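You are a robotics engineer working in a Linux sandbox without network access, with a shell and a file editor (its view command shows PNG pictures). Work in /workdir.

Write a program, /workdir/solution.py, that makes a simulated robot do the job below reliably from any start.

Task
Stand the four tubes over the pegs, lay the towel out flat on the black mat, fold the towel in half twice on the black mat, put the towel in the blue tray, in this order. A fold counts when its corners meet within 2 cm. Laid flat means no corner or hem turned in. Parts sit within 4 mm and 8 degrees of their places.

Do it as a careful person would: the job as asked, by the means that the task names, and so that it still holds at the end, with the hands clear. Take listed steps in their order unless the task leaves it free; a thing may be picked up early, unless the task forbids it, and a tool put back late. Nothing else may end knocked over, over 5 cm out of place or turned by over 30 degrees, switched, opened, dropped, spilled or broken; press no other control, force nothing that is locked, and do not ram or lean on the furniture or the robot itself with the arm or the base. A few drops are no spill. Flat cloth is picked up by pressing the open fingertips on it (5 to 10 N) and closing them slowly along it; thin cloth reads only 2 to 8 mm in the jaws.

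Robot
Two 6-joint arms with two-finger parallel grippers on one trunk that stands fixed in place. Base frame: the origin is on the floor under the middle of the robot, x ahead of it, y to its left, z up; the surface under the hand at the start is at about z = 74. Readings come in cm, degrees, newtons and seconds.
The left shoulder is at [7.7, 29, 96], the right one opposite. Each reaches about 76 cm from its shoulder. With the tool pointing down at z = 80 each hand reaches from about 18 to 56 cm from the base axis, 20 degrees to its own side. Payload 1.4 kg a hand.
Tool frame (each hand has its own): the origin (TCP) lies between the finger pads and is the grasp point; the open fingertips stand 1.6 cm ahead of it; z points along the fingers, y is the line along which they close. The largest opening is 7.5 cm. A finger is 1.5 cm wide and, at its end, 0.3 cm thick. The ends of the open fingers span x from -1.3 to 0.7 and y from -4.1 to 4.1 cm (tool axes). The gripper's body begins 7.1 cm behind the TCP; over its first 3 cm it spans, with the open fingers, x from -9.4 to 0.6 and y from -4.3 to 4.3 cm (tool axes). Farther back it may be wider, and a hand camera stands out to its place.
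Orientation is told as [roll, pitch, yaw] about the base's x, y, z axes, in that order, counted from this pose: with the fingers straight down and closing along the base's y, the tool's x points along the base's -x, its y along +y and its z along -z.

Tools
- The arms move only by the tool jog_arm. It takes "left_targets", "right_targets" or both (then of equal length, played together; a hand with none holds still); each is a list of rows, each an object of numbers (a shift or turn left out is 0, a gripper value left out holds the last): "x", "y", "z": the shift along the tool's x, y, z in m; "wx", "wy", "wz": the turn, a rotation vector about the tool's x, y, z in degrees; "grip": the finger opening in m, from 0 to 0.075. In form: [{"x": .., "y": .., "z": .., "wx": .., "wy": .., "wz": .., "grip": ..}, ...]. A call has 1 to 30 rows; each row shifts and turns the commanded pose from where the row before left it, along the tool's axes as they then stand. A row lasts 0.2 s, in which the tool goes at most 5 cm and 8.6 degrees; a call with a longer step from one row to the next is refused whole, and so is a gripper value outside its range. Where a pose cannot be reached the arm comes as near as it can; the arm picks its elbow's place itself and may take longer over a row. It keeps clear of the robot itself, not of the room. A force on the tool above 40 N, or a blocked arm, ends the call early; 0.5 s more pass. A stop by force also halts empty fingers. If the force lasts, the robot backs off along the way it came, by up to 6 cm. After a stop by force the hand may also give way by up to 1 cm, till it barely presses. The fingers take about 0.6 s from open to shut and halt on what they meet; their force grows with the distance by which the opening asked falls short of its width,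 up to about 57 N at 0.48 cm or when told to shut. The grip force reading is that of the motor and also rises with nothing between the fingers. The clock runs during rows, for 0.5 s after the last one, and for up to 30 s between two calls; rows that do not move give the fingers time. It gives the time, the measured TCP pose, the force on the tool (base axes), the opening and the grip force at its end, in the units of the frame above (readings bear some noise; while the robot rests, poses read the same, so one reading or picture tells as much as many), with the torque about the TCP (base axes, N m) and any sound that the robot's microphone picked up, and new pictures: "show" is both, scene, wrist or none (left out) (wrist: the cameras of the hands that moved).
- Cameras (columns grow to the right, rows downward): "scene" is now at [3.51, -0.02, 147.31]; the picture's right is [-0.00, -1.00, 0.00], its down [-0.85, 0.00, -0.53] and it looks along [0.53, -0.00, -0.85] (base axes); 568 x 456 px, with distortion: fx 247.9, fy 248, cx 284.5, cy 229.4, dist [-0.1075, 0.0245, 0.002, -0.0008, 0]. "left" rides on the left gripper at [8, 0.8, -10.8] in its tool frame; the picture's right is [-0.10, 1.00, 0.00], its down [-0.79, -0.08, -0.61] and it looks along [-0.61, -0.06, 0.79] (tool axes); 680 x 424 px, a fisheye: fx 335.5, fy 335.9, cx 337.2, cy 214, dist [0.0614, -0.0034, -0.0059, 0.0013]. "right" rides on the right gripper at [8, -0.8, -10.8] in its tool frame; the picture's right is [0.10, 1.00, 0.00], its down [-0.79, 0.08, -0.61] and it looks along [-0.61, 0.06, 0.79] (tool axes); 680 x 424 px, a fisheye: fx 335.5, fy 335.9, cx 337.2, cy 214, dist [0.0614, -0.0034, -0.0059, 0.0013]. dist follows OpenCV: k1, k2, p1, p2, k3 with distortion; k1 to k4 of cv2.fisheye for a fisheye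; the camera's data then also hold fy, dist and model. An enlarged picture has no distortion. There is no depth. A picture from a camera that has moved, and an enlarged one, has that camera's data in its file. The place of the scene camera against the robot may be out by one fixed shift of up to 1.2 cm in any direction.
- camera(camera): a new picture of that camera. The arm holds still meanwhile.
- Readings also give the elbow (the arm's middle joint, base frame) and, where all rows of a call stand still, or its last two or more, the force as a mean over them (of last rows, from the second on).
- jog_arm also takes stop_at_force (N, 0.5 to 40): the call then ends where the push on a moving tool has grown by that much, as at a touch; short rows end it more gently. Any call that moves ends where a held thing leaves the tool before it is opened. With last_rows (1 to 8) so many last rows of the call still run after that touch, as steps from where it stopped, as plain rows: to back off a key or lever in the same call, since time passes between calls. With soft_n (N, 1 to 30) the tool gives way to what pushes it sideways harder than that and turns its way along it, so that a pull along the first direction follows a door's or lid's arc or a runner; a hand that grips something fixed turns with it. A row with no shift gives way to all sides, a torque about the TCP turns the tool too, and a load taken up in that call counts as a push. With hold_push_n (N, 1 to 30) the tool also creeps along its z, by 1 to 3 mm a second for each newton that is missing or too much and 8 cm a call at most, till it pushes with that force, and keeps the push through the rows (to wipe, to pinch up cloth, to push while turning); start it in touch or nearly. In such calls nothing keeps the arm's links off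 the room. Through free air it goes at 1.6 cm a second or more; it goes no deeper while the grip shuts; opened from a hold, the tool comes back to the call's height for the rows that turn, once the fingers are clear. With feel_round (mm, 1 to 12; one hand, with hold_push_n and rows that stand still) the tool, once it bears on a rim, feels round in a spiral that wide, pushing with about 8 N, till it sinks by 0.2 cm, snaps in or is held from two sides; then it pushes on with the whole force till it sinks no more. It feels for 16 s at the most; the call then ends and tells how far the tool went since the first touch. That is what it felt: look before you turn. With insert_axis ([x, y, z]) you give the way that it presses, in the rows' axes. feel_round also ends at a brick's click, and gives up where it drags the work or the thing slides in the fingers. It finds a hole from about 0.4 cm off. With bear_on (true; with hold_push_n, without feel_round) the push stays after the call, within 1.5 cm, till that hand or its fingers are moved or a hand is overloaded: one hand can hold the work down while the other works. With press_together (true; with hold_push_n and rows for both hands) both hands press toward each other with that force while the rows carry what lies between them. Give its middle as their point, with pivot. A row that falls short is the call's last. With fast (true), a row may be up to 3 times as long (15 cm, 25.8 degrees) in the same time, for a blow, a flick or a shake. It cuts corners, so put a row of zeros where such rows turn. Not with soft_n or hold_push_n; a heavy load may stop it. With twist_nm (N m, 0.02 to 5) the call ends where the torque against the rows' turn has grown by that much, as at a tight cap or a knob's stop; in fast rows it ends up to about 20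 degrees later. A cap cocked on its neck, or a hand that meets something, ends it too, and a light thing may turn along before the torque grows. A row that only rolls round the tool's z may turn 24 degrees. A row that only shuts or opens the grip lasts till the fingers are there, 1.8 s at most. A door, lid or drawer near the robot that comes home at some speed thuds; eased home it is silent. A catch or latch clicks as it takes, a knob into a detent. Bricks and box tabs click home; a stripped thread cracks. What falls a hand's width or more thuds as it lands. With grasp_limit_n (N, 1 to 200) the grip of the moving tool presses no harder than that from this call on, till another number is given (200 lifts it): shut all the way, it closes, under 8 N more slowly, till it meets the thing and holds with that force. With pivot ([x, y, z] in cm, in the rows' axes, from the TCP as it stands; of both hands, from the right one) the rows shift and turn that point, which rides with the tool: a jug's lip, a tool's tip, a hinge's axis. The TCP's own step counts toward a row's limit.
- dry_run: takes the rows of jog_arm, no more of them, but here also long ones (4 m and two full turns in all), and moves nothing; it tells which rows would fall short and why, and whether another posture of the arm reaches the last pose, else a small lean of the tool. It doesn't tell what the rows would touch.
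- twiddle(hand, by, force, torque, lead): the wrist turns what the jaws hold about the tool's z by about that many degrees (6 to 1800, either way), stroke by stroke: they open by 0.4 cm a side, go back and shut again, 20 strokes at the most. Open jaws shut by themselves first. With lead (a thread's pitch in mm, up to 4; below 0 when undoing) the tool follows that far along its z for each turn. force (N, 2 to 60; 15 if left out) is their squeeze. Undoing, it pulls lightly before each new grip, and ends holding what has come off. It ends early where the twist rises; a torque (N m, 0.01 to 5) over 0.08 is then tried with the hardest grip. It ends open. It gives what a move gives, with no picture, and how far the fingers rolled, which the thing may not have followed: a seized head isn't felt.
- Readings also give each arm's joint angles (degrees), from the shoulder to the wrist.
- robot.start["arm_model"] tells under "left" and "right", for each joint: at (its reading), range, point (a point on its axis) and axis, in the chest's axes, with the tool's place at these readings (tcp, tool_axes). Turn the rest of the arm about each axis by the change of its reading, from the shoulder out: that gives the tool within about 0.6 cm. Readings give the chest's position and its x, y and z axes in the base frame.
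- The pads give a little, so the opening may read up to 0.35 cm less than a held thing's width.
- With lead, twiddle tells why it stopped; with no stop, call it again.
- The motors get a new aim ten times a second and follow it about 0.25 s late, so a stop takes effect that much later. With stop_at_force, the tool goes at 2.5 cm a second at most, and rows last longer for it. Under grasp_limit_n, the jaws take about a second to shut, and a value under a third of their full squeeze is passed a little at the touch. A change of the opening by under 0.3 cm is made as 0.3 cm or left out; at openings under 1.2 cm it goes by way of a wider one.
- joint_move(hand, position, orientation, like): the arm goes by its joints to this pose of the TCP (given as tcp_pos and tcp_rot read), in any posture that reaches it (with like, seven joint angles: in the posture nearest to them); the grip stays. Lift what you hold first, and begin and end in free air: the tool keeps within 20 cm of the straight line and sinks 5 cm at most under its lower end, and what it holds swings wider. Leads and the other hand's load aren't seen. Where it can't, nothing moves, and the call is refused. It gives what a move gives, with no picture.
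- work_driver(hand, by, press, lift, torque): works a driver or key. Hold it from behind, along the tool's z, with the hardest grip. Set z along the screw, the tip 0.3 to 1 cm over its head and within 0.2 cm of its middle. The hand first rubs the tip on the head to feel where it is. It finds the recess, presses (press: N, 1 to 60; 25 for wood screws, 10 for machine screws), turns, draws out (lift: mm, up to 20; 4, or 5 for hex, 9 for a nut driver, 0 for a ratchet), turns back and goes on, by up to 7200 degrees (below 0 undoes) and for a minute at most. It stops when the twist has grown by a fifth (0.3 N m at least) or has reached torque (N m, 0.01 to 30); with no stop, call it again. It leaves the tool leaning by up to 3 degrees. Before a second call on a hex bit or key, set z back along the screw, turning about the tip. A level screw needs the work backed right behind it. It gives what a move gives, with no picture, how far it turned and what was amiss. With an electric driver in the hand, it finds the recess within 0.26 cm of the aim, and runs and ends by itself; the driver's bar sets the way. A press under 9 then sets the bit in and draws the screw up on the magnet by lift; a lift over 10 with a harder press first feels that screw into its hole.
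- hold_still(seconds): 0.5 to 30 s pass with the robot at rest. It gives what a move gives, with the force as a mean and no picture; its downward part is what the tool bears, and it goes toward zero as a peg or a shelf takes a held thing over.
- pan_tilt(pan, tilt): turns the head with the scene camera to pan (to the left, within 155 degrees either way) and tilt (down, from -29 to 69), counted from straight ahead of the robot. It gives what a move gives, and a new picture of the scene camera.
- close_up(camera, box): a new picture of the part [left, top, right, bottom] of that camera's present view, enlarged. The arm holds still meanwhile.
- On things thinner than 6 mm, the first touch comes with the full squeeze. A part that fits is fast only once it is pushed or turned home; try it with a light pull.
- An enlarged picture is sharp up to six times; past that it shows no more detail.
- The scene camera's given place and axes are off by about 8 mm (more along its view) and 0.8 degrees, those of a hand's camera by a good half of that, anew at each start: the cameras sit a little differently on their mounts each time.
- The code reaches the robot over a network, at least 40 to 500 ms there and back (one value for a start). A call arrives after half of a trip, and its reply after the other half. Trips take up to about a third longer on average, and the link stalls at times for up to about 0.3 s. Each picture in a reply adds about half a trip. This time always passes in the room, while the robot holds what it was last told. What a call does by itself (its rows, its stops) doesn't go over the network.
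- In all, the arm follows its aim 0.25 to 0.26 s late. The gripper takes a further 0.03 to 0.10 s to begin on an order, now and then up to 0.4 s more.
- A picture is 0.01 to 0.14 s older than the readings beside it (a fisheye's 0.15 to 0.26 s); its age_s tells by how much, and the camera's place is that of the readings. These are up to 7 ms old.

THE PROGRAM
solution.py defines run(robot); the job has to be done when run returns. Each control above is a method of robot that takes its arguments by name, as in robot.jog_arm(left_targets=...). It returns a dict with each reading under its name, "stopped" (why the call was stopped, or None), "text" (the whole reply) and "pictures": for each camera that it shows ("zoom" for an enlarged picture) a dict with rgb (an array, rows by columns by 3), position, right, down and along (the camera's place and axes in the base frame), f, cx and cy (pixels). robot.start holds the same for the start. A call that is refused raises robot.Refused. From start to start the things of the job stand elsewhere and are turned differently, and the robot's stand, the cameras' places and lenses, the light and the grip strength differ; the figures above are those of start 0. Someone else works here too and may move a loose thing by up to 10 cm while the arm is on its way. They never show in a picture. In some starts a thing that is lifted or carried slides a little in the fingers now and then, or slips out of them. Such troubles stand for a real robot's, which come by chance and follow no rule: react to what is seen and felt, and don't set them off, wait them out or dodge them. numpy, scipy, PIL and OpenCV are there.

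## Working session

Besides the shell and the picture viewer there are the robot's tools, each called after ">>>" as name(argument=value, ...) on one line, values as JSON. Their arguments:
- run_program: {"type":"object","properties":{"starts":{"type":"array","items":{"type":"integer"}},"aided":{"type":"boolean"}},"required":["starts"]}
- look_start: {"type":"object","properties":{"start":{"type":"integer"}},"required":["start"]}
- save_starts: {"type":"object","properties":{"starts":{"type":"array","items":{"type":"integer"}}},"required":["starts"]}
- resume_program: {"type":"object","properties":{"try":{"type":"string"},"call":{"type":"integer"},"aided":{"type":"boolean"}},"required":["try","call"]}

Start 0 reads:
t: 0.0
left_tcp_pos: [30.6, 12.89, 96.1]
left_tcp_rot: [-0.7, 0.0, -0.9]
left_contact_force: [-0.4, 1.3, -0.3]
left_wrist_torque: [-0.03, 0.03, -0.01]
left_width: 7.51
left_gripper_force: 0.0
left_joint angles: [30.3, 13.9, 0.0, 93.2, 72.5, 89.4, 29.4]
left_elbow: [13.21, 25.79, 121.61]
right_tcp_pos: [29.95, -14.51, 96.02]
right_tcp_rot: [0.7, 0.4, 0.3]
right_contact_force: [0.7, 0.5, -0.2]
right_wrist_torque: [0.03, -0.06, 0.04]
right_width: 7.51
right_gripper_force: 0.1
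right_joint angles: [28.3, 11.4, 0.0, 96.7, 72.0, 89.2, 28.0]
right_elbow: [12.31, -26.59, 121.9]
chest position: [-0.0, -0.01, 95.98]
chest axes: [[1.0, -0.0004, 0.0], [0.0004, 1.0, 0.0], [0.0, 0.0, 1.0]]
head pan, tilt: [-0.1, 57.8]
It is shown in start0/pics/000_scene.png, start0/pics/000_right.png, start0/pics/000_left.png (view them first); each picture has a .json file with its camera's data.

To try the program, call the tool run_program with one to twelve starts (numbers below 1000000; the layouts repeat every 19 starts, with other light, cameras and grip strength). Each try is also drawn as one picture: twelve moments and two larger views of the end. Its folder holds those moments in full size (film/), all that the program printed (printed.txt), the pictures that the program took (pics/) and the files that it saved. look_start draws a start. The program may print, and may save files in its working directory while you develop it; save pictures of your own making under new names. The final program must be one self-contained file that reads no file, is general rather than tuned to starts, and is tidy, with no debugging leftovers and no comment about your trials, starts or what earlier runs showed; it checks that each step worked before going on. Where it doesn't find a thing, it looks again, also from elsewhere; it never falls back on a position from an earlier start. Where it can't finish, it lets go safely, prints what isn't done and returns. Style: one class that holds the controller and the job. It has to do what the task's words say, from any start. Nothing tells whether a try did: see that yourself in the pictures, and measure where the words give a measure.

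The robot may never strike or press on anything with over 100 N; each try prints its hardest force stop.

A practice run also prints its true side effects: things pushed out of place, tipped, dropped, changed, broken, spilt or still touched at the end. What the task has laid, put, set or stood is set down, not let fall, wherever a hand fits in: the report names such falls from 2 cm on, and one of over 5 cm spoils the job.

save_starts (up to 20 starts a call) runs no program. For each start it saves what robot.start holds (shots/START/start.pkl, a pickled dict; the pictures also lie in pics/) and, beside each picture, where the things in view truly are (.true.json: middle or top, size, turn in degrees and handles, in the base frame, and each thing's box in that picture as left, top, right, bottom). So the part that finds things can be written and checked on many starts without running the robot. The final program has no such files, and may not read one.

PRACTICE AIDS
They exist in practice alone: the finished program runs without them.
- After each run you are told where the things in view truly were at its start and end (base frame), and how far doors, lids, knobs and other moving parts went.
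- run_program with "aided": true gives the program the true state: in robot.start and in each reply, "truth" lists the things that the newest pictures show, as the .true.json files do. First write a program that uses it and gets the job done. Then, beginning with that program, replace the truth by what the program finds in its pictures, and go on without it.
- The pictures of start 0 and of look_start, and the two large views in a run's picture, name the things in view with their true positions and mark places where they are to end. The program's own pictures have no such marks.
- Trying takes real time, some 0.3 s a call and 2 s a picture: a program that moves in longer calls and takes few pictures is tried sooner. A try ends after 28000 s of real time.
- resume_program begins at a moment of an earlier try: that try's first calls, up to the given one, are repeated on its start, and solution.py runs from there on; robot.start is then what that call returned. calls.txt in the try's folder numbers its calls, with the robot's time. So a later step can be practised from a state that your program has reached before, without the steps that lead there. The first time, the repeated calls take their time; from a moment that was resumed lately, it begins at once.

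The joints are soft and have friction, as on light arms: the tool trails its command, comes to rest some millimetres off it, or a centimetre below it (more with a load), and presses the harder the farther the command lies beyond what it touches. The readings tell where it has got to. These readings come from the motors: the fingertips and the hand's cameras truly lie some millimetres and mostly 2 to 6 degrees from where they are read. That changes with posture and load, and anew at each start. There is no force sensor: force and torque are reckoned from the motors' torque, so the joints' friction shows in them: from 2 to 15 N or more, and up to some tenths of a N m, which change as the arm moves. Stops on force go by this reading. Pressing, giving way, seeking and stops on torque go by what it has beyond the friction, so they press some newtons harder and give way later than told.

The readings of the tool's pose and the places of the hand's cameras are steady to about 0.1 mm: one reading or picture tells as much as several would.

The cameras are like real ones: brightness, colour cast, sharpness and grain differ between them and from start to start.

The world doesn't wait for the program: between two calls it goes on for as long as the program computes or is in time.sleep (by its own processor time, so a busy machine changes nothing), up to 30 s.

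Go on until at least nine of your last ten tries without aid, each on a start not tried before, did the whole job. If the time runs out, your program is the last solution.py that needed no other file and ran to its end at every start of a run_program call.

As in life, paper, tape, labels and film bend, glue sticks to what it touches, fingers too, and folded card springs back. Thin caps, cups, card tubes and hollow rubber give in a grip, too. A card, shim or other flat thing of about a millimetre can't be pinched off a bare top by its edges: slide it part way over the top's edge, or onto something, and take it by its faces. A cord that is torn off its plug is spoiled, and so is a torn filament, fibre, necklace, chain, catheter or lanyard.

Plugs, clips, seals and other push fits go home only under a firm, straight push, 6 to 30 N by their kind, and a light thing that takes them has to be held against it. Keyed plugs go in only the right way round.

```bash
cd /workdir; ls -laR . | head -60; cat start0/pics/*.json; nproc; free -g; python3 -c "import numpy, scipy, cv2, PIL; print(numpy.__version__, scipy.__version__, cv2.__version__, PIL.__version__)"; python3 --version
```

```text
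.:
total 16
drwxr-xr-x  4 agent agent 4096 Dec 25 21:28 .
drwxr-xr-x 22 root  root  4096 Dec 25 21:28 ..
drwxr-xr-x  2 agent agent 4096 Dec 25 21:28 pics
drwxr-xr-x  3 agent agent 4096 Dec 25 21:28 start0

./pics:
total 8
drwxr-xr-x 2 agent agent 4096 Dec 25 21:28 .
drwxr-xr-x 4 agent agent 4096 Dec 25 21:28 ..

./start0:
total 12
drwxr-xr-x 3 agent agent 4096 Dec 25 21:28 .
drwxr-xr-x 4 agent agent 4096 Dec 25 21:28 ..
drwxr-xr-x 2 agent agent 4096 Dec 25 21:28 pics

./start0/pics:
total 1008
drwxr-xr-x 2 agent agent   4096 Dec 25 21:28 .
drwxr-xr-x 3 agent agent   4096 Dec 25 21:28 ..
-rw-r--r-- 1 agent agent    275 Jan  1  1970 000_left.json
-rw-r--r-- 1 agent agent 326559 Jan  1  1970 000_left.png
-rw-r--r-- 1 agent agent    273 Jan  1  1970 000_right.json
-rw-r--r-- 1 agent agent 341182 Jan  1  1970 000_right.png
-rw-r--r-- 1 agent agent    271 Jan  1  1970 000_scene.json
-rw-r--r-- 1 agent agent 336331 Jan  1  1970 000_scene.png
{"position": [22.61, 14.03, 106.88], "right": [0.1132, 0.9935, -0.0119], "down": [0.7854, -0.0821, 0.6135], "along": [0.6085, -0.0788, -0.7896], "f": 335.5, "cx": 337.2, "cy": 214.0, "fy": 335.9, "dist": [0.0614, -0.0034, -0.0059, 0.0013], "model": "fisheye", "age_s": 0.182}{"position": [22.07, -15.44, 106.86], "right": [-0.1021, 0.9947, 0.012], "down": [0.7911, 0.0739, 0.6072], "along": [0.6031, 0.0715, -0.7944], "f": 335.5, "cx": 337.2, "cy": 214.0, "fy": 335.9, "dist": [0.0614, -0.0034, -0.0059, 0.0013], "model": "fisheye", "age_s": 0.206}{"position": [3.51, -0.02, 147.31], "right": [-0.0029, -1.0, 0.0], "down": [-0.8464, 0.0024, -0.5326], "along": [0.5325, -0.0015, -0.8464], "f": 247.9, "cx": 284.5, "cy": 229.4, "fy": 248.0, "dist": [-0.1075, 0.0245, 0.002, -0.0008, 0], "model": "radial", "age_s": 0.119}2
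               total        used        free      shared  buff/cache   available
Mem:               3           0           3           0           0           3
Swap:              0           0           0
2.3.5 1.16.1 4.12.0 12.3.0
Python 3.13.15
```

View /workdir/start0/pics/000_scene.png

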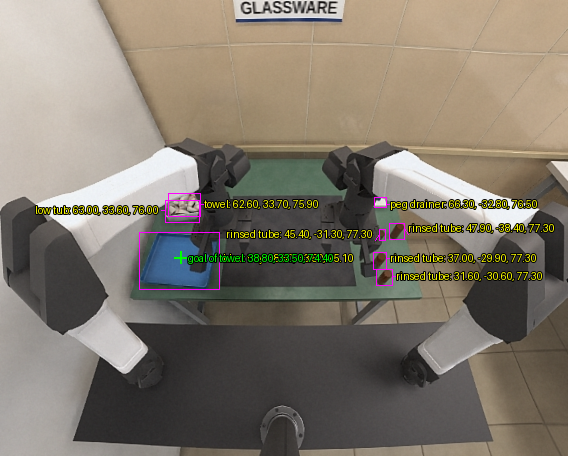

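View /workdir/start0/pics/000_right.png

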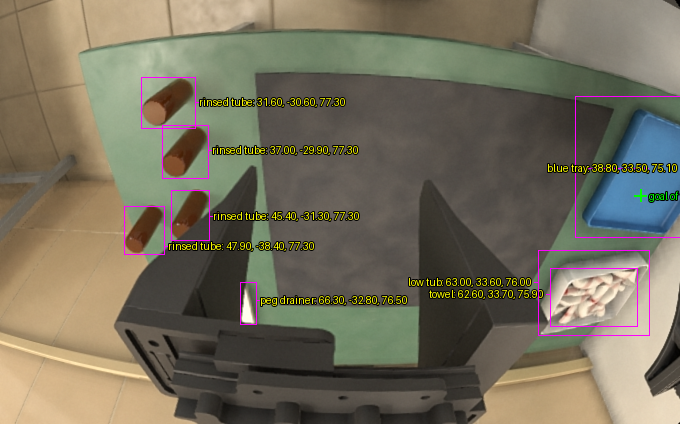

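View /workdir/start0/pics/000_left.png

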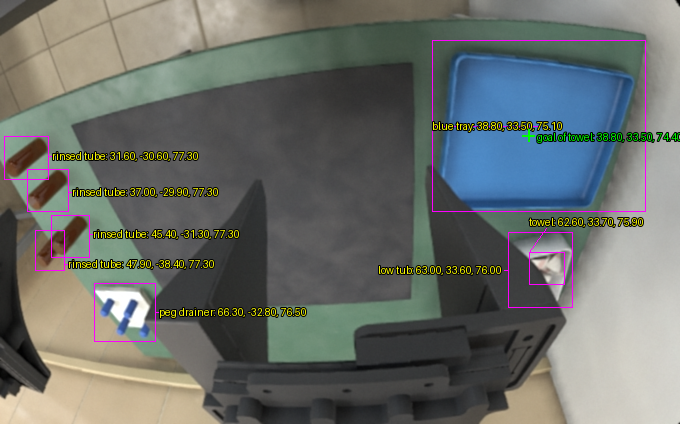

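>>> save_starts(starts=[0,1,2,3,4,5,6,7,8,9,10,11,12,13,14,15,16,17,18])

```text
shots/0: start.pkl, pics/000_scene.true.json, pics/000_right.true.json, pics/000_left.true.json
shots/1: start.pkl, pics/000_scene.true.json, pics/000_right.true.json, pics/000_left.true.json
shots/2: start.pkl, pics/000_scene.true.json, pics/000_right.true.json, pics/000_left.true.json
shots/3: start.pkl, pics/000_scene.true.json, pics/000_right.true.json, pics/000_left.true.json
shots/4: start.pkl, pics/000_scene.true.json, pics/000_right.true.json, pics/000_left.true.json
shots/5: start.pkl, pics/000_scene.true.json, pics/000_right.true.json, pics/000_left.true.json
shots/6: start.pkl, pics/000_scene.true.json, pics/000_right.true.json, pics/000_left.true.json
shots/7: start.pkl, pics/000_scene.true.json, pics/000_right.true.json, pics/000_left.true.json
shots/8: start.pkl, pics/000_scene.true.json, pics/000_right.true.json, pics/000_left.true.json
shots/9: start.pkl, pics/000_scene.true.json, pics/000_right.true.json, pics/000_left.true.json
shots/10: start.pkl, pics/000_scene.true.json, pics/000_right.true.json, pics/000_left.true.json
shots/11: start.pkl, pics/000_scene.true.json, pics/000_right.true.json, pics/000_left.true.json
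shots/12: start.pkl, pics/000_scene.true.json, pics/000_right.true.json, pics/000_left.true.json
shots/13: start.pkl, pics/000_scene.true.json, pics/000_right.true.json, pics/000_left.true.json
shots/14: start.pkl, pics/000_scene.true.json, pics/000_right.true.json, pics/000_left.true.json
shots/15: start.pkl, pics/000_scene.true.json, pics/000_right.true.json, pics/000_left.true.json
shots/16: start.pkl, pics/000_scene.true.json, pics/000_right.true.json, pics/000_left.true.json
shots/17: start.pkl, pics/000_scene.true.json, pics/000_right.true.json, pics/000_left.true.json
shots/18: start.pkl, pics/000_scene.true.json, pics/000_right.true.json, pics/000_left.true.json
```

>>> look_start(start=1)

```text
t: 0.0
left_tcp_pos: [32.15, 8.02, 96.29]
left_tcp_rot: [-0.8, 0.1, -0.8]
left_contact_force: [-0.2, -0.4, 0.8]
left_wrist_torque: [-0.04, -0.02, -0.01]
left_width: 7.5
left_gripper_force: 0.0
left_joint angles: [35.5, 23.0, 0.0, 80.8, 75.9, 89.3, 34.7]
left_elbow: [16.01, 22.8, 120.3]
right_tcp_pos: [23.26, -49.55, 102.2]
right_tcp_rot: [-0.4, 0.2, -0.7]
right_contact_force: [0.5, -0.8, -0.4]
right_wrist_torque: [0.0, 0.01, -0.02]
right_width: 7.5
right_gripper_force: 0.0
right_joint angles: [-41.9, 4.9, 0.0, 89.9, 85.1, 90.4, -41.2]
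right_elbow: [9.2, -32.81, 122.3]
chest position: [-0.01, -0.01, 96.0]
chest axes: [[1.0, -0.0004, 0.0], [0.0004, 1.0, 0.0], [0.0, 0.0, 1.0]]
head pan, tilt: [-2.3, 59.0]
pictures: runs/002_start1/pics/000_scene.png, runs/002_start1/pics/000_right.png, runs/002_start1/pics/000_left.png
```

```bash
cd /workdir; ls shots/0 shots/0/pics; cat shots/0/pics/000_scene.true.json; echo; python3 -c "
import pickle
s=pickle.load(open('shots/0/start.pkl','rb'))
for k,v in s.items():
    if k=='pictures':
        for c,p in v.items(): print(c,{a:(b if a!='rgb' else b.shape) for a,b in p.items()})
    else: print(k,repr(v))
"
```

```text
shots/0:
pics
start.pkl

shots/0/pics:
000_left.json
000_left.png
000_left.true.json
000_right.json
000_right.png
000_right.true.json
000_scene.json
000_scene.png
000_scene.true.json
{"time_s": 0.0, "things": [{"name": "peg drainer", "centre": [66.3, -32.8, 76.5], "size": [11.5, 11.5, 5.0], "yaw": 90.0, "tilt": 0, "foot_top_z": [74.0, 79.0], "box": [374, 197, 386, 207]}, {"name": "rinsed tube", "centre": [45.4, -31.3, 77.3], "size": [2.7, 2.7, 6.5], "yaw": -108.0, "tilt": 0, "foot_top_z": [74.0, 80.5], "box": [379, 229, 385, 240]}, {"name": "rinsed tube", "centre": [31.6, -30.6, 77.3], "size": [2.7, 2.7, 6.5], "yaw": 51.0, "tilt": 0, "foot_top_z": [74.0, 80.5], "box": [376, 269, 392, 285]}, {"name": "rinsed tube", "centre": [37.0, -29.9, 77.3], "size": [2.7, 2.7, 6.5], "yaw": -127.0, "tilt": 0, "foot_top_z": [74.0, 80.5], "box": [373, 252, 386, 269]}, {"name": "rinsed tube", "centre": [47.9, -38.4, 77.3], "size": [2.7, 2.7, 6.5], "yaw": 74.0, "tilt": 0, "foot_top_z": [74.0, 80.5], "box": [389, 223, 404, 239]}, {"name": "towel", "centre": [62.6, 33.7, 75.9], "corners": [[58.4, 24.4, 74.5], [71.7, 26.0, 74.5], [68.9, 42.9, 74.8], [54.9, 41.1, 74.9]],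 "top_z": 78.7, "own_corners": [[57.6, 38.6, 77.2], [58.4, 24.4, 74.5], [71.7, 26.0, 74.5], [68.9, 42.9, 74.8]], "lies_open": 0.31, "box": [168, 193, 200, 216]}, {"name": "black mat", "top": [48.0, -1.5, 74.3], "size": [41.6, 35.6], "yaw": -90.0}, {"name": "tray", "top": [38.8, 33.5, 74.4], "size": [21.4, 17.4], "yaw": -94.0}, {"name": "blue tray", "centre": [38.8, 33.5, 75.1], "size": [22.0, 18.0, 2.2], "yaw": -94.0, "tilt": 0, "foot_top_z": [74.0, 76.2], "box": [139, 232, 219, 289]}, {"name": "low tub", "centre": [63.0, 33.6, 76.0], "size": [19.0, 16.0, 4.0], "yaw": -82.0, "tilt": 0, "foot_top_z": [74.0, 78.0], "box": [165, 200, 199, 222]}]}
stopped None
text 't: 0.0\nleft_tcp_pos: [30.6, 12.89, 96.1]\nleft_tcp_rot: [-0.7, 0.0, -0.9]\nleft_contact_force: [-0.4, 1.3, -0.3]\nleft_wrist_torque: [-0.03, 0.03, -0.01]\nleft_width: 7.51\nleft_gripper_force: 0.0\nleft_joint angles: [30.3, 13.9, 0.0, 93.2, 72.5, 89.4, 29.4]\nleft_elbow: [13.21, 25.79, 121.61]\nright_tcp_pos: [29.95, -14.51, 96.02]\nright_tcp_rot: [0.7, 0.4, 0.3]\nright_contact_force: [0.7, 0.5, -0.2]\nright_wrist_torque: [0.03, -0.06, 0.04]\nright_width: 7.51\nright_gripper_force: 0.1\nright_joint angles: [28.3, 11.4, 0.0, 96.7, 72.0, 89.2, 28.0]\nright_elbow: [12.31, -26.59, 121.9]\nchest position: [-0.0, -0.01, 95.98]\nchest axes: [[1.0, -0.0004, 0.0], [0.0004, 1.0, 0.0], [0.0, 0.0, 1.0]]\nhead pan, tilt: [-0.1, 57.8]'
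t 0.0
left_tcp_pos [30.6, 12.89, 96.1]
left_tcp_rot [-0.7, 0.0, -0.9]
left_contact_force [-0.4, 1.3, -0.3]
left_wrist_torque [-0.03, 0.03, -0.01]
left_width 7.51
left_gripper_force 0.0
left_joint angles [30.3, 13.9, 0.0, 93.2, 72.5, 89.4, 29.4]
left_elbow [13.21, 25.79, 121.61]
right_tcp_pos [29.95, -14.51, 96.02]
right_tcp_rot [0.7, 0.4, 0.3]
right_contact_force [0.7, 0.5, -0.2]
right_wrist_torque [0.03, -0.06, 0.04]
right_width 7.51
right_gripper_force 0.1
right_joint angles [28.3, 11.4, 0.0, 96.7, 72.0, 89.2, 28.0]
right_elbow [12.31, -26.59, 121.9]
chest position [-0.0, -0.01, 95.98]
chest axes [[1.0, -0.0004, 0.0], [0.0004, 1.0, 0.0], [0.0, 0.0, 1.0]]
head pan, tilt [-0.1, 57.8]
scene {'position': array([ 3.5100e+00, -2.0000e-02,  1.4731e+02]), 'right': array([-0.0029, -1.    ,  0.    ]), 'down': array([-0.8464,  0.0024, -0.5326]), 'along': array([ 0.5325, -0.0015, -0.8464]), 'f': 247.9, 'cx': 284.5, 'cy': 229.4, 'fy': 248.0, 'dist': array([-0.1075,  0.0245,  0.002 , -0.0008,  0.    ]), 'model': 'radial', 'age_s': 0.119, 'rgb': (456, 568, 3)}
right {'position': array([ 22.07, -15.44, 106.86]), 'right': array([-0.1021,  0.9947,  0.012 ]), 'down': array([0.7911, 0.0739, 0.6072]), 'along': array([ 0.6031,  0.0715, -0.7944]), 'f': 335.5, 'cx': 337.2, 'cy': 214.0, 'fy': 335.9, 'dist': array([ 0.0614, -0.0034, -0.0059,  0.0013]), 'model': 'fisheye', 'age_s': 0.206, 'rgb': (424, 680, 3)}
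left {'position': array([ 22.61,  14.03, 106.88]), 'right': array([ 0.1132,  0.9935, -0.0119]), 'down': array([ 0.7854, -0.0821,  0.6135]), 'along': array([ 0.6085, -0.0788, -0.7896]), 'f': 335.5, 'cx': 337.2, 'cy': 214.0, 'fy': 335.9, 'dist': array([ 0.0614, -0.0034, -0.0059,  0.0013]), 'model': 'fisheye', 'age_s': 0.182, 'rgb': (424, 680, 3)}
arm_model {'left': {'at': [30.33, 13.92, 0.0, 93.23, 72.47, 89.41, 29.45], 'range': [[-148.0, 173.0], [-88.0, 118.0], [0.0, 0.0], [2.0, 175.0], [-88.0, 88.0], [2.0, 178.0], [-118.0, 118.0]], 'point': [[6.0, 30.0, -4.09], [7.72, 28.99, 0.0], [7.72, 28.99, 0.0], [13.21, 25.78, 25.62], [34.94, 13.06, 24.14], [38.39, 11.05, 16.76], [34.99, 13.0, 13.21]], 'axis': [[0.0, 0.0, -1.0], [0.505, 0.8631, 0.0], [0.0, 0.0, 0.0], [0.505, 0.8631, 0.0], [0.505, 0.8631, 0.0], [0.8631, -0.505, 0.0067], [-0.0006, 0.0122, 0.9999]], 'slides': [False, False, False, False, False, False, False], 'tcp': [30.59, 12.91, 0.1], 'tool_axes': [[-0.9999, 0.0155, -0.0008], [0.0155, 0.9998, -0.0122], [0.0006, -0.0122, -0.9999]]}, 'right': {'at': [28.31, 11.35, 0.0, 96.69, 72.0, 89.24, 28.03], 'range': [[-148.0, 173.0], [-88.0, 118.0], [0.0, 0.0], [2.0, 175.0], [-88.0, 88.0], [2.0, 178.0], [-118.0, 118.0]], 'point': [[6.0, -30.0, -4.09], [7.76, -29.05, 0.0], [7.76, -29.05, 0.0], [12.34, -26.58, 25.88], [34.48, -14.65, 24.0], [37.95, -12.79, 16.6], [34.45, -14.62, 13.07]], 'axis': [[0.0, 0.0, 1.0], [-0.4743, 0.8804, 0.0], [0.0, 0.0, 0.0], [-0.4743, 0.8804, 0.0], [-0.4743, 0.8804, 0.0], [-0.8804, -0.4743, 0.0007], [-0.007, 0.0114, -0.9999]], 'slides': [False, False, False, False, False, False, False], 'tcp': [29.96, -14.49, 0.0], 'tool_axes': [[-1.0, -0.0051, 0.0069], [-0.005, 0.9999, 0.0114], [-0.007, 0.0114, -0.9999]]}}
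```

```bash
cd /workdir; python3 -c "
import json
for i in range(19):
    d={}
    for c in ['scene','left','right']:
        t=json.load(open(f'shots/{i}/pics/000_{c}.true.json'))
        print(i,c,len(t)) if 0 else None
        for o in (t if isinstance(t,list) else t.get('things',t)):
            o=dict(o); o.pop('box',None)
            d[json.dumps(o)]=1
    print('---',i)
    for k in sorted(d): print(k)
" | head -150
```

```text
--- 0
{"name": "black mat", "top": [48.0, -1.5, 74.3], "size": [41.6, 35.6], "yaw": -90.0}
{"name": "blue tray", "centre": [38.8, 33.5, 75.1], "size": [22.0, 18.0, 2.2], "yaw": -94.0, "tilt": 0, "foot_top_z": [74.0, 76.2]}
{"name": "low tub", "centre": [63.0, 33.6, 76.0], "size": [19.0, 16.0, 4.0], "yaw": -82.0, "tilt": 0, "foot_top_z": [74.0, 78.0]}
{"name": "peg drainer", "centre": [66.3, -32.8, 76.5], "size": [11.5, 11.5, 5.0], "yaw": 90.0, "tilt": 0, "foot_top_z": [74.0, 79.0]}
{"name": "rinsed tube", "centre": [31.6, -30.6, 77.3], "size": [2.7, 2.7, 6.5], "yaw": 51.0, "tilt": 0, "foot_top_z": [74.0, 80.5]}
{"name": "rinsed tube", "centre": [37.0, -29.9, 77.3], "size": [2.7, 2.7, 6.5], "yaw": -127.0, "tilt": 0, "foot_top_z": [74.0, 80.5]}
{"name": "rinsed tube", "centre": [45.4, -31.3, 77.3], "size": [2.7, 2.7, 6.5], "yaw": -108.0, "tilt": 0, "foot_top_z": [74.0, 80.5]}
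{"name": "rinsed tube", "centre": [47.9, -38.4, 77.3], "size": [2.7, 2.7, 6.5], "yaw": 74.0, "tilt": 0, "foot_top_z": [74.0, 80.5]}
{"name": "towel", "centre": [62.6, 33.7, 75.9], "corners": [[58.4, 24.4, 74.5], [71.7, 26.0, 74.5], [68.9, 42.9, 74.8], [54.9, 41.1, 74.9]], "top_z": 78.7, "own_corners": [[57.6, 38.6, 77.2], [58.4, 24.4, 74.5], [71.7, 26.0, 74.5], [68.9, 42.9, 74.8]], "lies_open": 0.31}
{"name": "tray", "top": [38.8, 33.5, 74.4], "size": [21.4, 17.4], "yaw": -94.0}
--- 1
{"name": "black mat", "top": [43.0, -6.5, 74.3], "size": [41.6, 35.6], "yaw": -90.0}
{"name": "blue tray", "centre": [34.4, 28.4, 75.1], "size": [22.0, 18.0, 2.2], "yaw": -92.0, "tilt": 0, "foot_top_z": [74.0, 76.2]}
{"name": "low tub", "centre": [62.4, 27.4, 76.0], "size": [19.0, 16.0, 4.0], "yaw": -85.0, "tilt": 0, "foot_top_z": [74.0, 78.0]}
{"name": "peg drainer", "centre": [68.2, -32.3, 76.5], "size": [11.5, 11.5, 5.0], "yaw": -11.0, "tilt": 0, "foot_top_z": [74.0, 79.0]}
{"name": "rinsed tube", "centre": [30.0, -38.7, 77.3], "size": [2.7, 2.7, 6.5], "yaw": -11.0, "tilt": 0, "foot_top_z": [74.0, 80.5]}
{"name": "rinsed tube", "centre": [38.3, -31.7, 77.3], "size": [2.7, 2.7, 6.5], "yaw": 26.0, "tilt": 0, "foot_top_z": [74.0, 80.5]}
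{"name": "rinsed tube", "centre": [46.2, -39.5, 77.3], "size": [2.7, 2.7, 6.5], "yaw": 118.0, "tilt": 0, "foot_top_z": [74.0, 80.5]}
{"name": "rinsed tube", "centre": [52.4, -36.0, 77.3], "size": [2.7, 2.7, 6.5], "yaw": 145.0, "tilt": 0, "foot_top_z": [74.0, 80.5]}
{"name": "towel", "centre": [61.9, 27.5, 75.9], "corners": [[57.3, 18.4, 74.5], [70.6, 19.3, 74.5], [68.7, 36.3, 74.8], [54.7, 35.3, 74.9]], "top_z": 78.7, "own_corners": [[57.2, 32.6, 77.2], [57.3, 18.4, 74.5], [70.6, 19.3, 74.5], [68.7, 36.3, 74.8]], "lies_open": 0.31}
{"name": "tray", "top": [34.4, 28.4, 74.4], "size": [21.4, 17.4], "yaw": -92.0}
--- 2
{"name": "black mat", "top": [48.0, -1.5, 74.3], "size": [41.6, 35.6], "yaw": -90.0}
{"name": "blue tray", "centre": [38.2, 33.1, 75.1], "size": [22.0, 18.0, 2.2], "yaw": -96.0, "tilt": 0, "foot_top_z": [74.0, 76.2]}
{"name": "peg drainer", "centre": [73.7, -27.7, 76.5], "size": [11.5, 11.5, 5.0], "yaw": 117.0, "tilt": 0, "foot_top_z": [74.0, 79.0]}
{"name": "rinsed tube", "centre": [30.5, -29.0, 77.3], "size": [2.7, 2.7, 6.5], "yaw": 176.0, "tilt": 0, "foot_top_z": [74.0, 80.5]}
{"name": "rinsed tube", "centre": [42.1, -38.9, 77.3], "size": [2.7, 2.7, 6.5], "yaw": 159.0, "tilt": 0, "foot_top_z": [74.0, 80.5]}
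{"name": "rinsed tube", "centre": [42.5, -32.7, 77.3], "size": [2.7, 2.7, 6.5], "yaw": 111.0, "tilt": 0, "foot_top_z": [74.0, 80.5]}
{"name": "rinsed tube", "centre": [43.6, -26.2, 77.3], "size": [2.7, 2.7, 6.5], "yaw": -38.0, "tilt": 0, "foot_top_z": [74.0, 80.5]}
{"name": "towel", "centre": [66.2, 34.8, 75.9], "corners": [[60.7, 26.2, 74.5], [74.0, 25.8, 74.5], [73.8, 42.9, 74.8], [59.8, 43.3, 74.9]], "top_z": 78.7, "own_corners": [[62.0, 40.4, 77.2], [60.7, 26.2, 74.5], [74.0, 25.8, 74.5], [73.8, 42.9, 74.8]], "lies_open": 0.3}
{"name": "tray", "top": [38.2, 33.1, 74.4], "size": [21.4, 17.4], "yaw": -96.0}
--- 3
{"name": "black mat", "top": [43.0, -1.5, 74.3], "size": [41.6, 35.6], "yaw": -90.0}
{"name": "blue tray", "centre": [35.1, 34.4, 75.1], "size": [22.0, 18.0, 2.2], "yaw": -94.0, "tilt": 0, "foot_top_z": [74.0, 76.2]}
{"name": "low tub", "centre": [60.2, 31.6, 76.0], "size": [19.0, 16.0, 4.0], "yaw": -86.0, "tilt": 0, "foot_top_z": [74.0, 78.0]}
{"name": "peg drainer", "centre": [62.3, -29.4, 76.5], "size": [11.5, 11.5, 5.0], "yaw": 109.0, "tilt": 0, "foot_top_z": [74.0, 79.0]}
{"name": "rinsed tube", "centre": [26.5, -30.2, 77.3], "size": [2.7, 2.7, 6.5], "yaw": -111.0, "tilt": 0, "foot_top_z": [74.0, 80.5]}
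{"name": "rinsed tube", "centre": [28.7, -37.2, 77.3], "size": [2.7, 2.7, 6.5], "yaw": -163.0, "tilt": 0, "foot_top_z": [74.0, 80.5]}
{"name": "rinsed tube", "centre": [37.0, -30.3, 77.3], "size": [2.7, 2.7, 6.5], "yaw": -27.0, "tilt": 0, "foot_top_z": [74.0, 80.5]}
{"name": "rinsed tube", "centre": [50.4, -34.0, 77.3], "size": [2.7, 2.7, 6.5], "yaw": -137.0, "tilt": 0, "foot_top_z": [74.0, 80.5]}
{"name": "towel", "centre": [59.8, 31.7, 75.9], "corners": [[55.0, 22.7, 74.5], [68.4, 23.4, 74.5], [66.7, 40.4, 74.8], [52.7, 39.6, 74.9]], "top_z": 78.7, "own_corners": [[55.1, 36.9, 77.2], [55.0, 22.7, 74.5], [68.4, 23.4, 74.5], [66.7, 40.4, 74.8]], "lies_open": 0.31}
{"name": "tray", "top": [35.1, 34.4, 74.4], "size": [21.4, 17.4], "yaw": -94.0}
--- 4
{"name": "black mat", "top": [48.0, -1.5, 74.3], "size": [41.6, 35.6], "yaw": -90.0}
{"name": "blue tray", "centre": [38.7, 33.2, 75.1], "size": [22.0, 18.0, 2.2], "yaw": -87.0, "tilt": 0, "foot_top_z": [74.0, 76.2]}
{"name": "peg drainer", "centre": [63.6, -32.5, 76.5], "size": [11.5, 11.5, 5.0], "yaw": -160.0, "tilt": 0, "foot_top_z": [74.0, 79.0]}
{"name": "rinsed tube", "centre": [31.5, -26.7, 77.3], "size": [2.7, 2.7, 6.5], "yaw": 82.0, "tilt": 0, "foot_top_z": [74.0, 80.5]}
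{"name": "rinsed tube", "centre": [37.7, -28.7, 77.3], "size": [2.7, 2.7, 6.5], "yaw": -114.0, "tilt": 0, "foot_top_z": [74.0, 80.5]}
{"name": "rinsed tube", "centre": [40.4, -36.9, 77.3], "size": [2.7, 2.7, 6.5], "yaw": -152.0, "tilt": 0, "foot_top_z": [74.0, 80.5]}
{"name": "rinsed tube", "centre": [44.2, -30.6, 77.3], "size": [2.7, 2.7, 6.5], "yaw": -131.0, "tilt": 0, "foot_top_z": [74.0, 80.5]}
{"name": "towel", "centre": [67.6, 33.4, 75.9], "corners": [[66.0, 23.3, 74.5], [78.4, 28.3, 74.5], [71.3, 43.8, 74.8], [58.3, 38.6, 74.9]], "top_z": 78.7, "own_corners": [[61.5, 36.8, 77.2], [66.0, 23.3, 74.5], [78.4, 28.3, 74.5], [71.3, 43.8, 74.8]], "lies_open": 0.31}
{"name": "tray", "top": [38.7, 33.2, 74.4], "size": [21.4, 17.4], "yaw": -87.0}
--- 5
{"name": "black mat", "top": [38.0, -1.5, 74.3], "size": [41.6, 35.6], "yaw": -90.0}
{"name": "blue tray", "centre": [30.3, 32.6, 75.1], "size": [22.0, 18.0, 2.2], "yaw": -93.0, "tilt": 0, "foot_top_z": [74.0, 76.2]}
{"name": "low tub", "centre": [50.7, 35.3, 76.0], "size": [19.0, 16.0, 4.0], "yaw": -92.0, "tilt": 0, "foot_top_z": [74.0, 78.0]}
{"name": "peg drainer", "centre": [61.4, -31.0, 76.5], "size": [11.5, 11.5, 5.0], "yaw": 39.0, "tilt": 0, "foot_top_z": [74.0, 79.0]}
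{"name": "rinsed tube", "centre": [26.8, -35.4, 77.3], "size": [2.7, 2.7, 6.5], "yaw": -153.0, "tilt": 0, "foot_top_z": [74.0, 80.5]}
{"name": "rinsed tube", "centre": [30.0, -28.8, 77.3], "size": [2.7, 2.7, 6.5], "yaw": 94.0, "tilt": 0, "foot_top_z": [74.0, 80.5]}
{"name": "rinsed tube", "centre": [33.9, -38.5, 77.3], "size": [2.7, 2.7, 6.5], "yaw": -41.0, "tilt": 0, "foot_top_z": [74.0, 80.5]}
{"name": "rinsed tube", "centre": [48.8, -40.6, 77.3], "size": [2.7, 2.7, 6.5], "yaw": -3.0, "tilt": 0, "foot_top_z": [74.0, 80.5]}
{"name": "towel", "centre": [50.3, 35.4, 75.9], "corners": [[57.9, 26.2, 74.5], [58.1, 43.3, 74.8], [44.1, 44.1, 74.9], [44.5, 27.0, 74.5]], "top_z": 78.7, "own_corners": [[46.2, 41.1, 77.2], [44.5, 27.0, 74.5], [57.9, 26.2, 74.5], [58.1, 43.3, 74.8]], "lies_open": 0.31}
{"name": "tray", "top": [30.3, 32.6, 74.4], "size": [21.4, 17.4], "yaw": -93.0}
--- 6
{"name": "black mat", "top": [48.0, -1.5, 74.3], "size": [41.6, 35.6], "yaw": -90.0}
{"name": "blue tray", "centre": [40.2, 32.9, 75.1], "size": [22.0, 18.0, 2.2], "yaw": -90.0, "tilt": 0, "foot_top_z": [74.0, 76.2]}
{"name": "peg drainer", "centre": [62.3, -33.4, 76.5], "size": [11.5, 11.5, 5.0], "yaw": 22.0, "tilt": 0, "foot_top_z": [74.0, 79.0]}
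{"name": "rinsed tube", "centre": [30.8, -29.5, 77.3], "size": [2.7, 2.7, 6.5], "yaw": -57.0, "tilt": 0, "foot_top_z": [74.0, 80.5]}
{"name": "rinsed tube", "centre": [38.0, -39.5, 77.3], "size": [2.7, 2.7, 6.5], "yaw": 110.0, "tilt": 0, "foot_top_z": [74.0, 80.5]}
{"name": "rinsed tube", "centre": [40.8, -29.6, 77.3], "size": [2.7, 2.7, 6.5], "yaw": 3.0, "tilt": 0, "foot_top_z": [74.0, 80.5]}
{"name": "rinsed tube", "centre": [49.6, -30.5, 77.3], "size": [2.7, 2.7, 6.5], "yaw": 83.0, "tilt": 0, "foot_top_z": [74.0, 80.5]}
{"name": "towel", "centre": [61.9, 34.8, 75.9], "corners": [[58.1, 25.3, 74.5], [71.3, 27.4, 74.5], [67.9, 44.1, 74.8], [54.0, 41.9, 74.9]], "top_z": 78.7, "own_corners": [[56.7, 39.5, 77.2], [58.1, 25.3, 74.5], [71.3, 27.4, 74.5], [67.9, 44.1, 74.8]], "lies_open": 0.31}
{"name": "tray", "top": [40.2, 32.9, 74.4], "size": [21.4, 17.4], "yaw": -90.0}
--- 7
{"name": "black mat", "top": [43.0, 3.5, 74.3], "size": [41.6, 35.6], "yaw": -90.0}
{"name": "blue tray", "centre": [33.5, 39.2, 75.1], "size": [22.0, 18.0, 2.2], "yaw": -93.0, "tilt": 0, "foot_top_z": [74.0, 76.2]}
{"name": "low tub", "centre": [55.8, 40.6, 76.0], "size": [19.0, 16.0, 4.0], "yaw": -88.0, "tilt": 0, "foot_top_z": [74.0, 78.0]}
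{"name": "peg drainer", "centre": [55.0, -24.6, 76.5], "size": [11.5, 11.5, 5.0], "yaw": -86.0, "tilt": 0, "foot_top_z": [74.0, 79.0]}
{"name": "rinsed tube", "centre": [35.7, -33.3, 77.3], "size": [2.7, 2.7, 6.5], "yaw": -124.0, "tilt": 0, "foot_top_z": [74.0, 80.5]}
{"name": "rinsed tube", "centre": [37.8, -25.8, 77.3], "size": [2.7, 2.7, 6.5], "yaw": -52.0, "tilt": 0, "foot_top_z": [74.0, 80.5]}
{"name": "rinsed tube", "centre": [44.9, -22.8, 77.3], "size": [2.7, 2.7, 6.5], "yaw": 165.0, "tilt": 0, "foot_top_z": [74.0, 80.5]}
{"name": "rinsed tube", "centre": [61.5, -34.4, 77.3], "size": [2.7, 2.7, 6.5], "yaw": -159.0, "tilt": 0, "foot_top_z": [74.0, 80.5]}
{"name": "towel", "centre": [55.4, 40.7, 75.9], "corners": [[50.3, 31.8, 74.5], [63.6, 32.1, 74.5], [62.6, 49.1, 74.8], [48.6, 48.9, 74.9]], "top_z": 78.7, "own_corners": [[50.9, 46.1, 77.2], [50.3, 31.8, 74.5], [63.6, 32.1, 74.5], [62.6, 49.1, 74.8]], "lies_open": 0.3}
{"name": "tray", "top": [33.5, 39.2, 74.4], "size": [21.4, 17.4], "yaw": -93.0}
--- 8
{"name": "black mat", "top": [38.0, -1.5, 74.3], "size": [41.6, 35.6], "yaw": -90.0}
{"name": "blue tray", "centre": [28.6, 34.4, 75.1], "size": [22.0, 18.0, 2.2], "yaw": -86.0, "tilt": 0, "foot_top_z": [74.0, 76.2]}
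{"name": "low tub", "centre": [58.0, 33.1, 76.0], "size": [19.0, 16.0, 4.0], "yaw": -81.0, "tilt": 0, "foot_top_z": [74.0, 78.0]}
{"name": "peg drainer", "centre": [56.8, -33.1, 76.5], "size": [11.5, 11.5, 5.0], "yaw": -3.0, "tilt": 0, "foot_top_z": [74.0, 79.0]}
{"name": "rinsed tube", "centre": [21.6, -37.2, 77.3], "size": [2.7, 2.7, 6.5], "yaw": 68.0, "tilt": 0, "foot_top_z": [74.0, 80.5]}
{"name": "rinsed tube", "centre": [22.6, -29.1, 77.3], "size": [2.7, 2.7, 6.5], "yaw": -106.0, "tilt": 0, "foot_top_z": [74.0, 80.5]}
{"name": "rinsed tube", "centre": [28.1, -28.7, 77.3], "size": [2.7, 2.7, 6.5], "yaw": -147.0, "tilt": 0, "foot_top_z": [74.0, 80.5]}
{"name": "rinsed tube", "centre": [35.2, -32.7, 77.3], "size": [2.7, 2.7, 6.5], "yaw": -135.0, "tilt": 0, "foot_top_z": [74.0, 80.5]}
{"name": "towel", "centre": [57.5, 33.2, 75.9], "corners": [[53.5, 23.8, 74.5], [66.7, 25.6, 74.5], [63.7, 42.4, 74.8], [49.8, 40.5, 74.9]], "top_z": 78.7, "own_corners": [[52.4, 38.0, 77.2], [53.5, 23.8, 74.5], [66.7, 25.6, 74.5], [63.7, 42.4, 74.8]], "lies_open": 0.3}
{"name": "tray", "top": [28.6, 34.4, 74.4], "size": [21.4, 17.4], "yaw": -86.0}
--- 9
{"name": "black mat", "top": [43.0, 3.5, 74.3], "size": [41.6, 35.6], "yaw": -90.0}
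{"name": "blue tray", "centre": [34.5, 38.0, 75.1], "size": [22.0, 18.0, 2.2], "yaw": -90.0, "tilt": 0, "foot_top_z": [74.0, 76.2]}
{"name": "peg drainer", "centre": [50.0, -26.0, 76.5], "size": [11.5, 11.5, 5.0], "yaw": -90.0, "tilt": 0, "foot_top_z": [74.0, 79.0]}
{"name": "rinsed tube", "centre": [28.5, -21.5, 77.3], "size": [2.7, 2.7, 6.5], "yaw": -97.0, "tilt": 0, "foot_top_z": [74.0, 80.5]}
{"name": "rinsed tube", "centre": [35.5, -31.8, 77.3], "size": [2.7, 2.7, 6.5], "yaw": -23.0, "tilt": 0, "foot_top_z": [74.0, 80.5]}
{"name": "rinsed tube", "centre": [41.2, -34.0, 77.3], "size": [2.7, 2.7, 6.5], "yaw": 91.0, "tilt": 0, "foot_top_z": [74.0, 80.5]}
{"name": "rinsed tube", "centre": [51.0, -35.9, 77.3], "size": [2.7, 2.7, 6.5], "yaw": 35.0, "tilt": 0, "foot_top_z": [74.0, 80.5]}
{"name": "towel", "centre": [60.1, 36.0, 75.9], "corners": [[67.3, 26.5, 74.5], [68.1, 43.6, 74.8], [54.1, 44.9, 74.9], [54.0, 27.8, 74.5]], "top_z": 78.7, "own_corners": [[56.2, 41.8, 77.2], [54.0, 27.8, 74.5], [67.3, 26.5, 74.5], [68.1, 43.6, 74.8]], "lies_open": 0.3}
{"name": "tray", "top": [34.5, 38.0, 74.4], "size": [21.4, 17.4], "yaw": -90.0}
--- 10
{"name": "black mat", "top": [43.0, 3.5, 74.3], "size": [41.6, 35.6], "yaw": -90.0}
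{"name": "blue tray", "centre": [32.0, 38.0, 75.1], "size": [22.0, 18.0, 2.2], "yaw": -90.0, "tilt": 0, "foot_top_z": [74.0, 76.2]}
{"name": "low tub", "centre": [57.4, 37.9, 76.0], "size": [19.0, 16.0, 4.0], "yaw": -98.0, "tilt": 0, "foot_top_z": [74.0, 78.0]}
{"name": "peg drainer", "centre": [51.8, -27.0, 76.5], "size": [11.5, 11.5, 5.0], "yaw": 104.0, "tilt": 0, "foot_top_z": [74.0, 79.0]}
{"name": "rinsed tube", "centre": [29.6, -23.4, 77.3], "size": [2.7, 2.7, 6.5], "yaw": 44.0, "tilt": 0, "foot_top_z": [74.0, 80.5]}
{"name": "rinsed tube", "centre": [29.9, -29.2, 77.3], "size": [2.7, 2.7, 6.5], "yaw": 65.0, "tilt": 0, "foot_top_z": [74.0, 80.5]}
{"name": "rinsed tube", "centre": [34.6, -35.4, 77.3], "size": [2.7, 2.7, 6.5], "yaw": 134.0, "tilt": 0, "foot_top_z": [74.0, 80.5]}
{"name": "rinsed tube", "centre": [39.1, -29.9, 77.3], "size": [2.7, 2.7, 6.5], "yaw": -2.0, "tilt": 0, "foot_top_z": [74.0, 80.5]}
{"name": "towel", "centre": [57.0, 38.1, 75.9], "corners": [[63.5, 28.1, 74.5], [65.6, 45.0, 74.8], [51.8, 47.3, 74.9], [50.3, 30.3, 74.5]], "top_z": 78.7, "own_corners": [[53.6, 44.2, 77.2], [50.3, 30.3, 74.5], [63.5, 28.1, 74.5], [65.6, 45.0, 74.8]], "lies_open": 0.3}
{"name": "tray", "top": [32.0, 38.0, 74.4], "size": [21.4, 17.4], "yaw": -90.0}
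--- 11
{"name": "black mat", "top": [38.0, -1.5, 74.3], "size": [41.6, 35.6], "yaw": -90.0}
{"name": "blue tray", "centre": [28.0, 34.3, 75.1], "size": [22.0, 18.0, 2.2], "yaw": -87.0, "tilt": 0, "foot_top_z": [74.0, 76.2]}
{"name": "low tub", "centre": [49.6, 32.3, 76.0], "size": [19.0, 16.0, 4.0], "yaw": -93.0, "tilt": 0, "foot_top_z": [74.0, 78.0]}
{"name": "peg drainer", "centre": [44.4, -34.3, 76.5], "size": [11.5, 11.5, 5.0], "yaw": -172.0, "tilt": 0, "foot_top_z": [74.0, 79.0]}
{"name": "rinsed tube", "centre": [26.9, -31.0, 77.3], "size": [2.7, 2.7, 6.5], "yaw": -162.0, "tilt": 0, "foot_top_z": [74.0, 80.5]}
{"name": "rinsed tube", "centre": [27.6, -39.0, 77.3], "size": [2.7, 2.7, 6.5], "yaw": -36.0, "tilt": 0, "foot_top_z": [74.0, 80.5]}
{"name": "rinsed tube", "centre": [33.6, -28.2, 77.3], "size": [2.7, 2.7, 6.5], "yaw": -97.0, "tilt": 0, "foot_top_z": [74.0, 80.5]}
{"name": "rinsed tube", "centre": [33.7, -36.3, 77.3], "size": [2.7, 2.7, 6.5], "yaw": -105.0, "tilt": 0, "foot_top_z": [74.0, 80.5]}
{"name": "towel", "centre": [49.2, 32.5, 75.9], "corners": [[56.6, 23.2, 74.5], [57.0, 40.3, 74.8], [43.0, 41.2, 74.9], [43.3, 24.1, 74.5]], "top_z": 78.7, "own_corners": [[45.1, 38.2, 77.2], [43.3, 24.1, 74.5], [56.6, 23.2, 74.5], [57.0, 40.3, 74.8]], "lies_open": 0.3}
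{"name": "tray", "top": [28.0, 34.3, 74.4], "size": [21.4, 17.4], "yaw": -87.0}
--- 12
{"name": "black mat", "top": [43.0, -6.5, 74.3], "size": [41.6, 35.6], "yaw": -90.0}
{"name": "blue tray", "centre": [32.9, 27.4, 75.1], "size": [22.0, 18.0, 2.2], "yaw": -91.0, "tilt": 0, "foot_top_z": [74.0, 76.2]}
{"name": "peg drainer", "centre": [65.3, -37.4, 76.5], "size": [11.5, 11.5, 5.0], "yaw": -105.0, "tilt": 0, "foot_top_z": [74.0, 79.0]}
{"name": "rinsed tube", "centre": [27.7, -33.0, 77.3], "size": [2.7, 2.7, 6.5], "yaw": -28.0, "tilt": 0, "foot_top_z": [74.0, 80.5]}
{"name": "rinsed tube", "centre": [30.6, -39.2, 77.3], "size": [2.7, 2.7, 6.5], "yaw": 121.0, "tilt": 0, "foot_top_z": [74.0, 80.5]}
{"name": "rinsed tube", "centre": [48.9, -31.4, 77.3], "size": [2.7, 2.7, 6.5], "yaw": -161.0, "tilt": 0, "foot_top_z": [74.0, 80.5]}
{"name": "rinsed tube", "centre": [54.5, -36.4, 77.3], "size": [2.7, 2.7, 6.5], "yaw": 60.0, "tilt": 0, "foot_top_z": [74.0, 80.5]}
{"name": "towel", "centre": [62.8, 27.0, 75.9], "corners": [[57.3, 18.3, 74.5], [70.7, 18.0, 74.5], [70.4, 35.1, 74.8], [56.3, 35.4, 74.9]], "top_z": 78.7, "own_corners": [[58.6, 32.5, 77.2], [57.3, 18.3, 74.5], [70.7, 18.0, 74.5], [70.4, 35.1, 74.8]], "lies_open": 0.31}
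{"name": "tray", "top": [32.9, 27.4, 74.4], "size": [21.4, 17.4], "yaw": -91.0}
--- 13
{"name": "black mat", "top": [43.0, 3.5, 74.3], "size": [41.6, 35.6], "yaw": -90.0}
{"name": "blue tray", "centre": [33.0, 37.4, 75.1], "size": [22.0, 18.0, 2.2], "yaw": -91.0, "tilt": 0, "foot_top_z": [74.0, 76.2]}
{"name": "low tub", "centre": [60.0, 40.5, 76.0], "size": [19.0, 16.0, 4.0], "yaw": -99.0, "tilt": 0, "foot_top_z": [74.0, 78.0]}
{"name": "peg drainer", "centre": [50.7, -27.8, 76.5], "size": [11.5, 11.5, 5.0], "yaw": 46.0, "tilt": 0, "foot_top_z": [74.0, 79.0]}
{"name": "rinsed tube", "centre": [30.0, -24.9, 77.3], "size": [2.7, 2.7, 6.5], "yaw": -169.0, "tilt": 0, "foot_top_z": [74.0, 80.5]}
{"name": "rinsed tube", "centre": [32.1, -34.3, 77.3], "size": [2.7, 2.7, 6.5], "yaw": 110.0, "tilt": 0, "foot_top_z": [74.0, 80.5]}
{"name": "rinsed tube", "centre": [36.4, -21.7, 77.3], "size": [2.7, 2.7, 6.5], "yaw": -62.0, "tilt": 0, "foot_top_z": [74.0, 80.5]}
{"name": "rinsed tube", "centre": [38.9, -27.8, 77.3], "size": [2.7, 2.7, 6.5], "yaw": -121.0, "tilt": 0, "foot_top_z": [74.0, 80.5]}
{"name": "towel", "centre": [59.6, 40.7, 75.9], "corners": [[66.1, 30.7, 74.5], [68.3, 47.7, 74.8], [54.4, 50.0, 74.9], [52.9, 33.0, 74.5]], "top_z": 78.7, "own_corners": [[56.2, 46.8, 77.2], [52.9, 33.0, 74.5], [66.1, 30.7, 74.5], [68.3, 47.7, 74.8]], "lies_open": 0.3}
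{"name": "tray", "top": [33.0, 37.4, 74.4], "size": [21.4, 17.4], "yaw": -91.0}
--- 14
```

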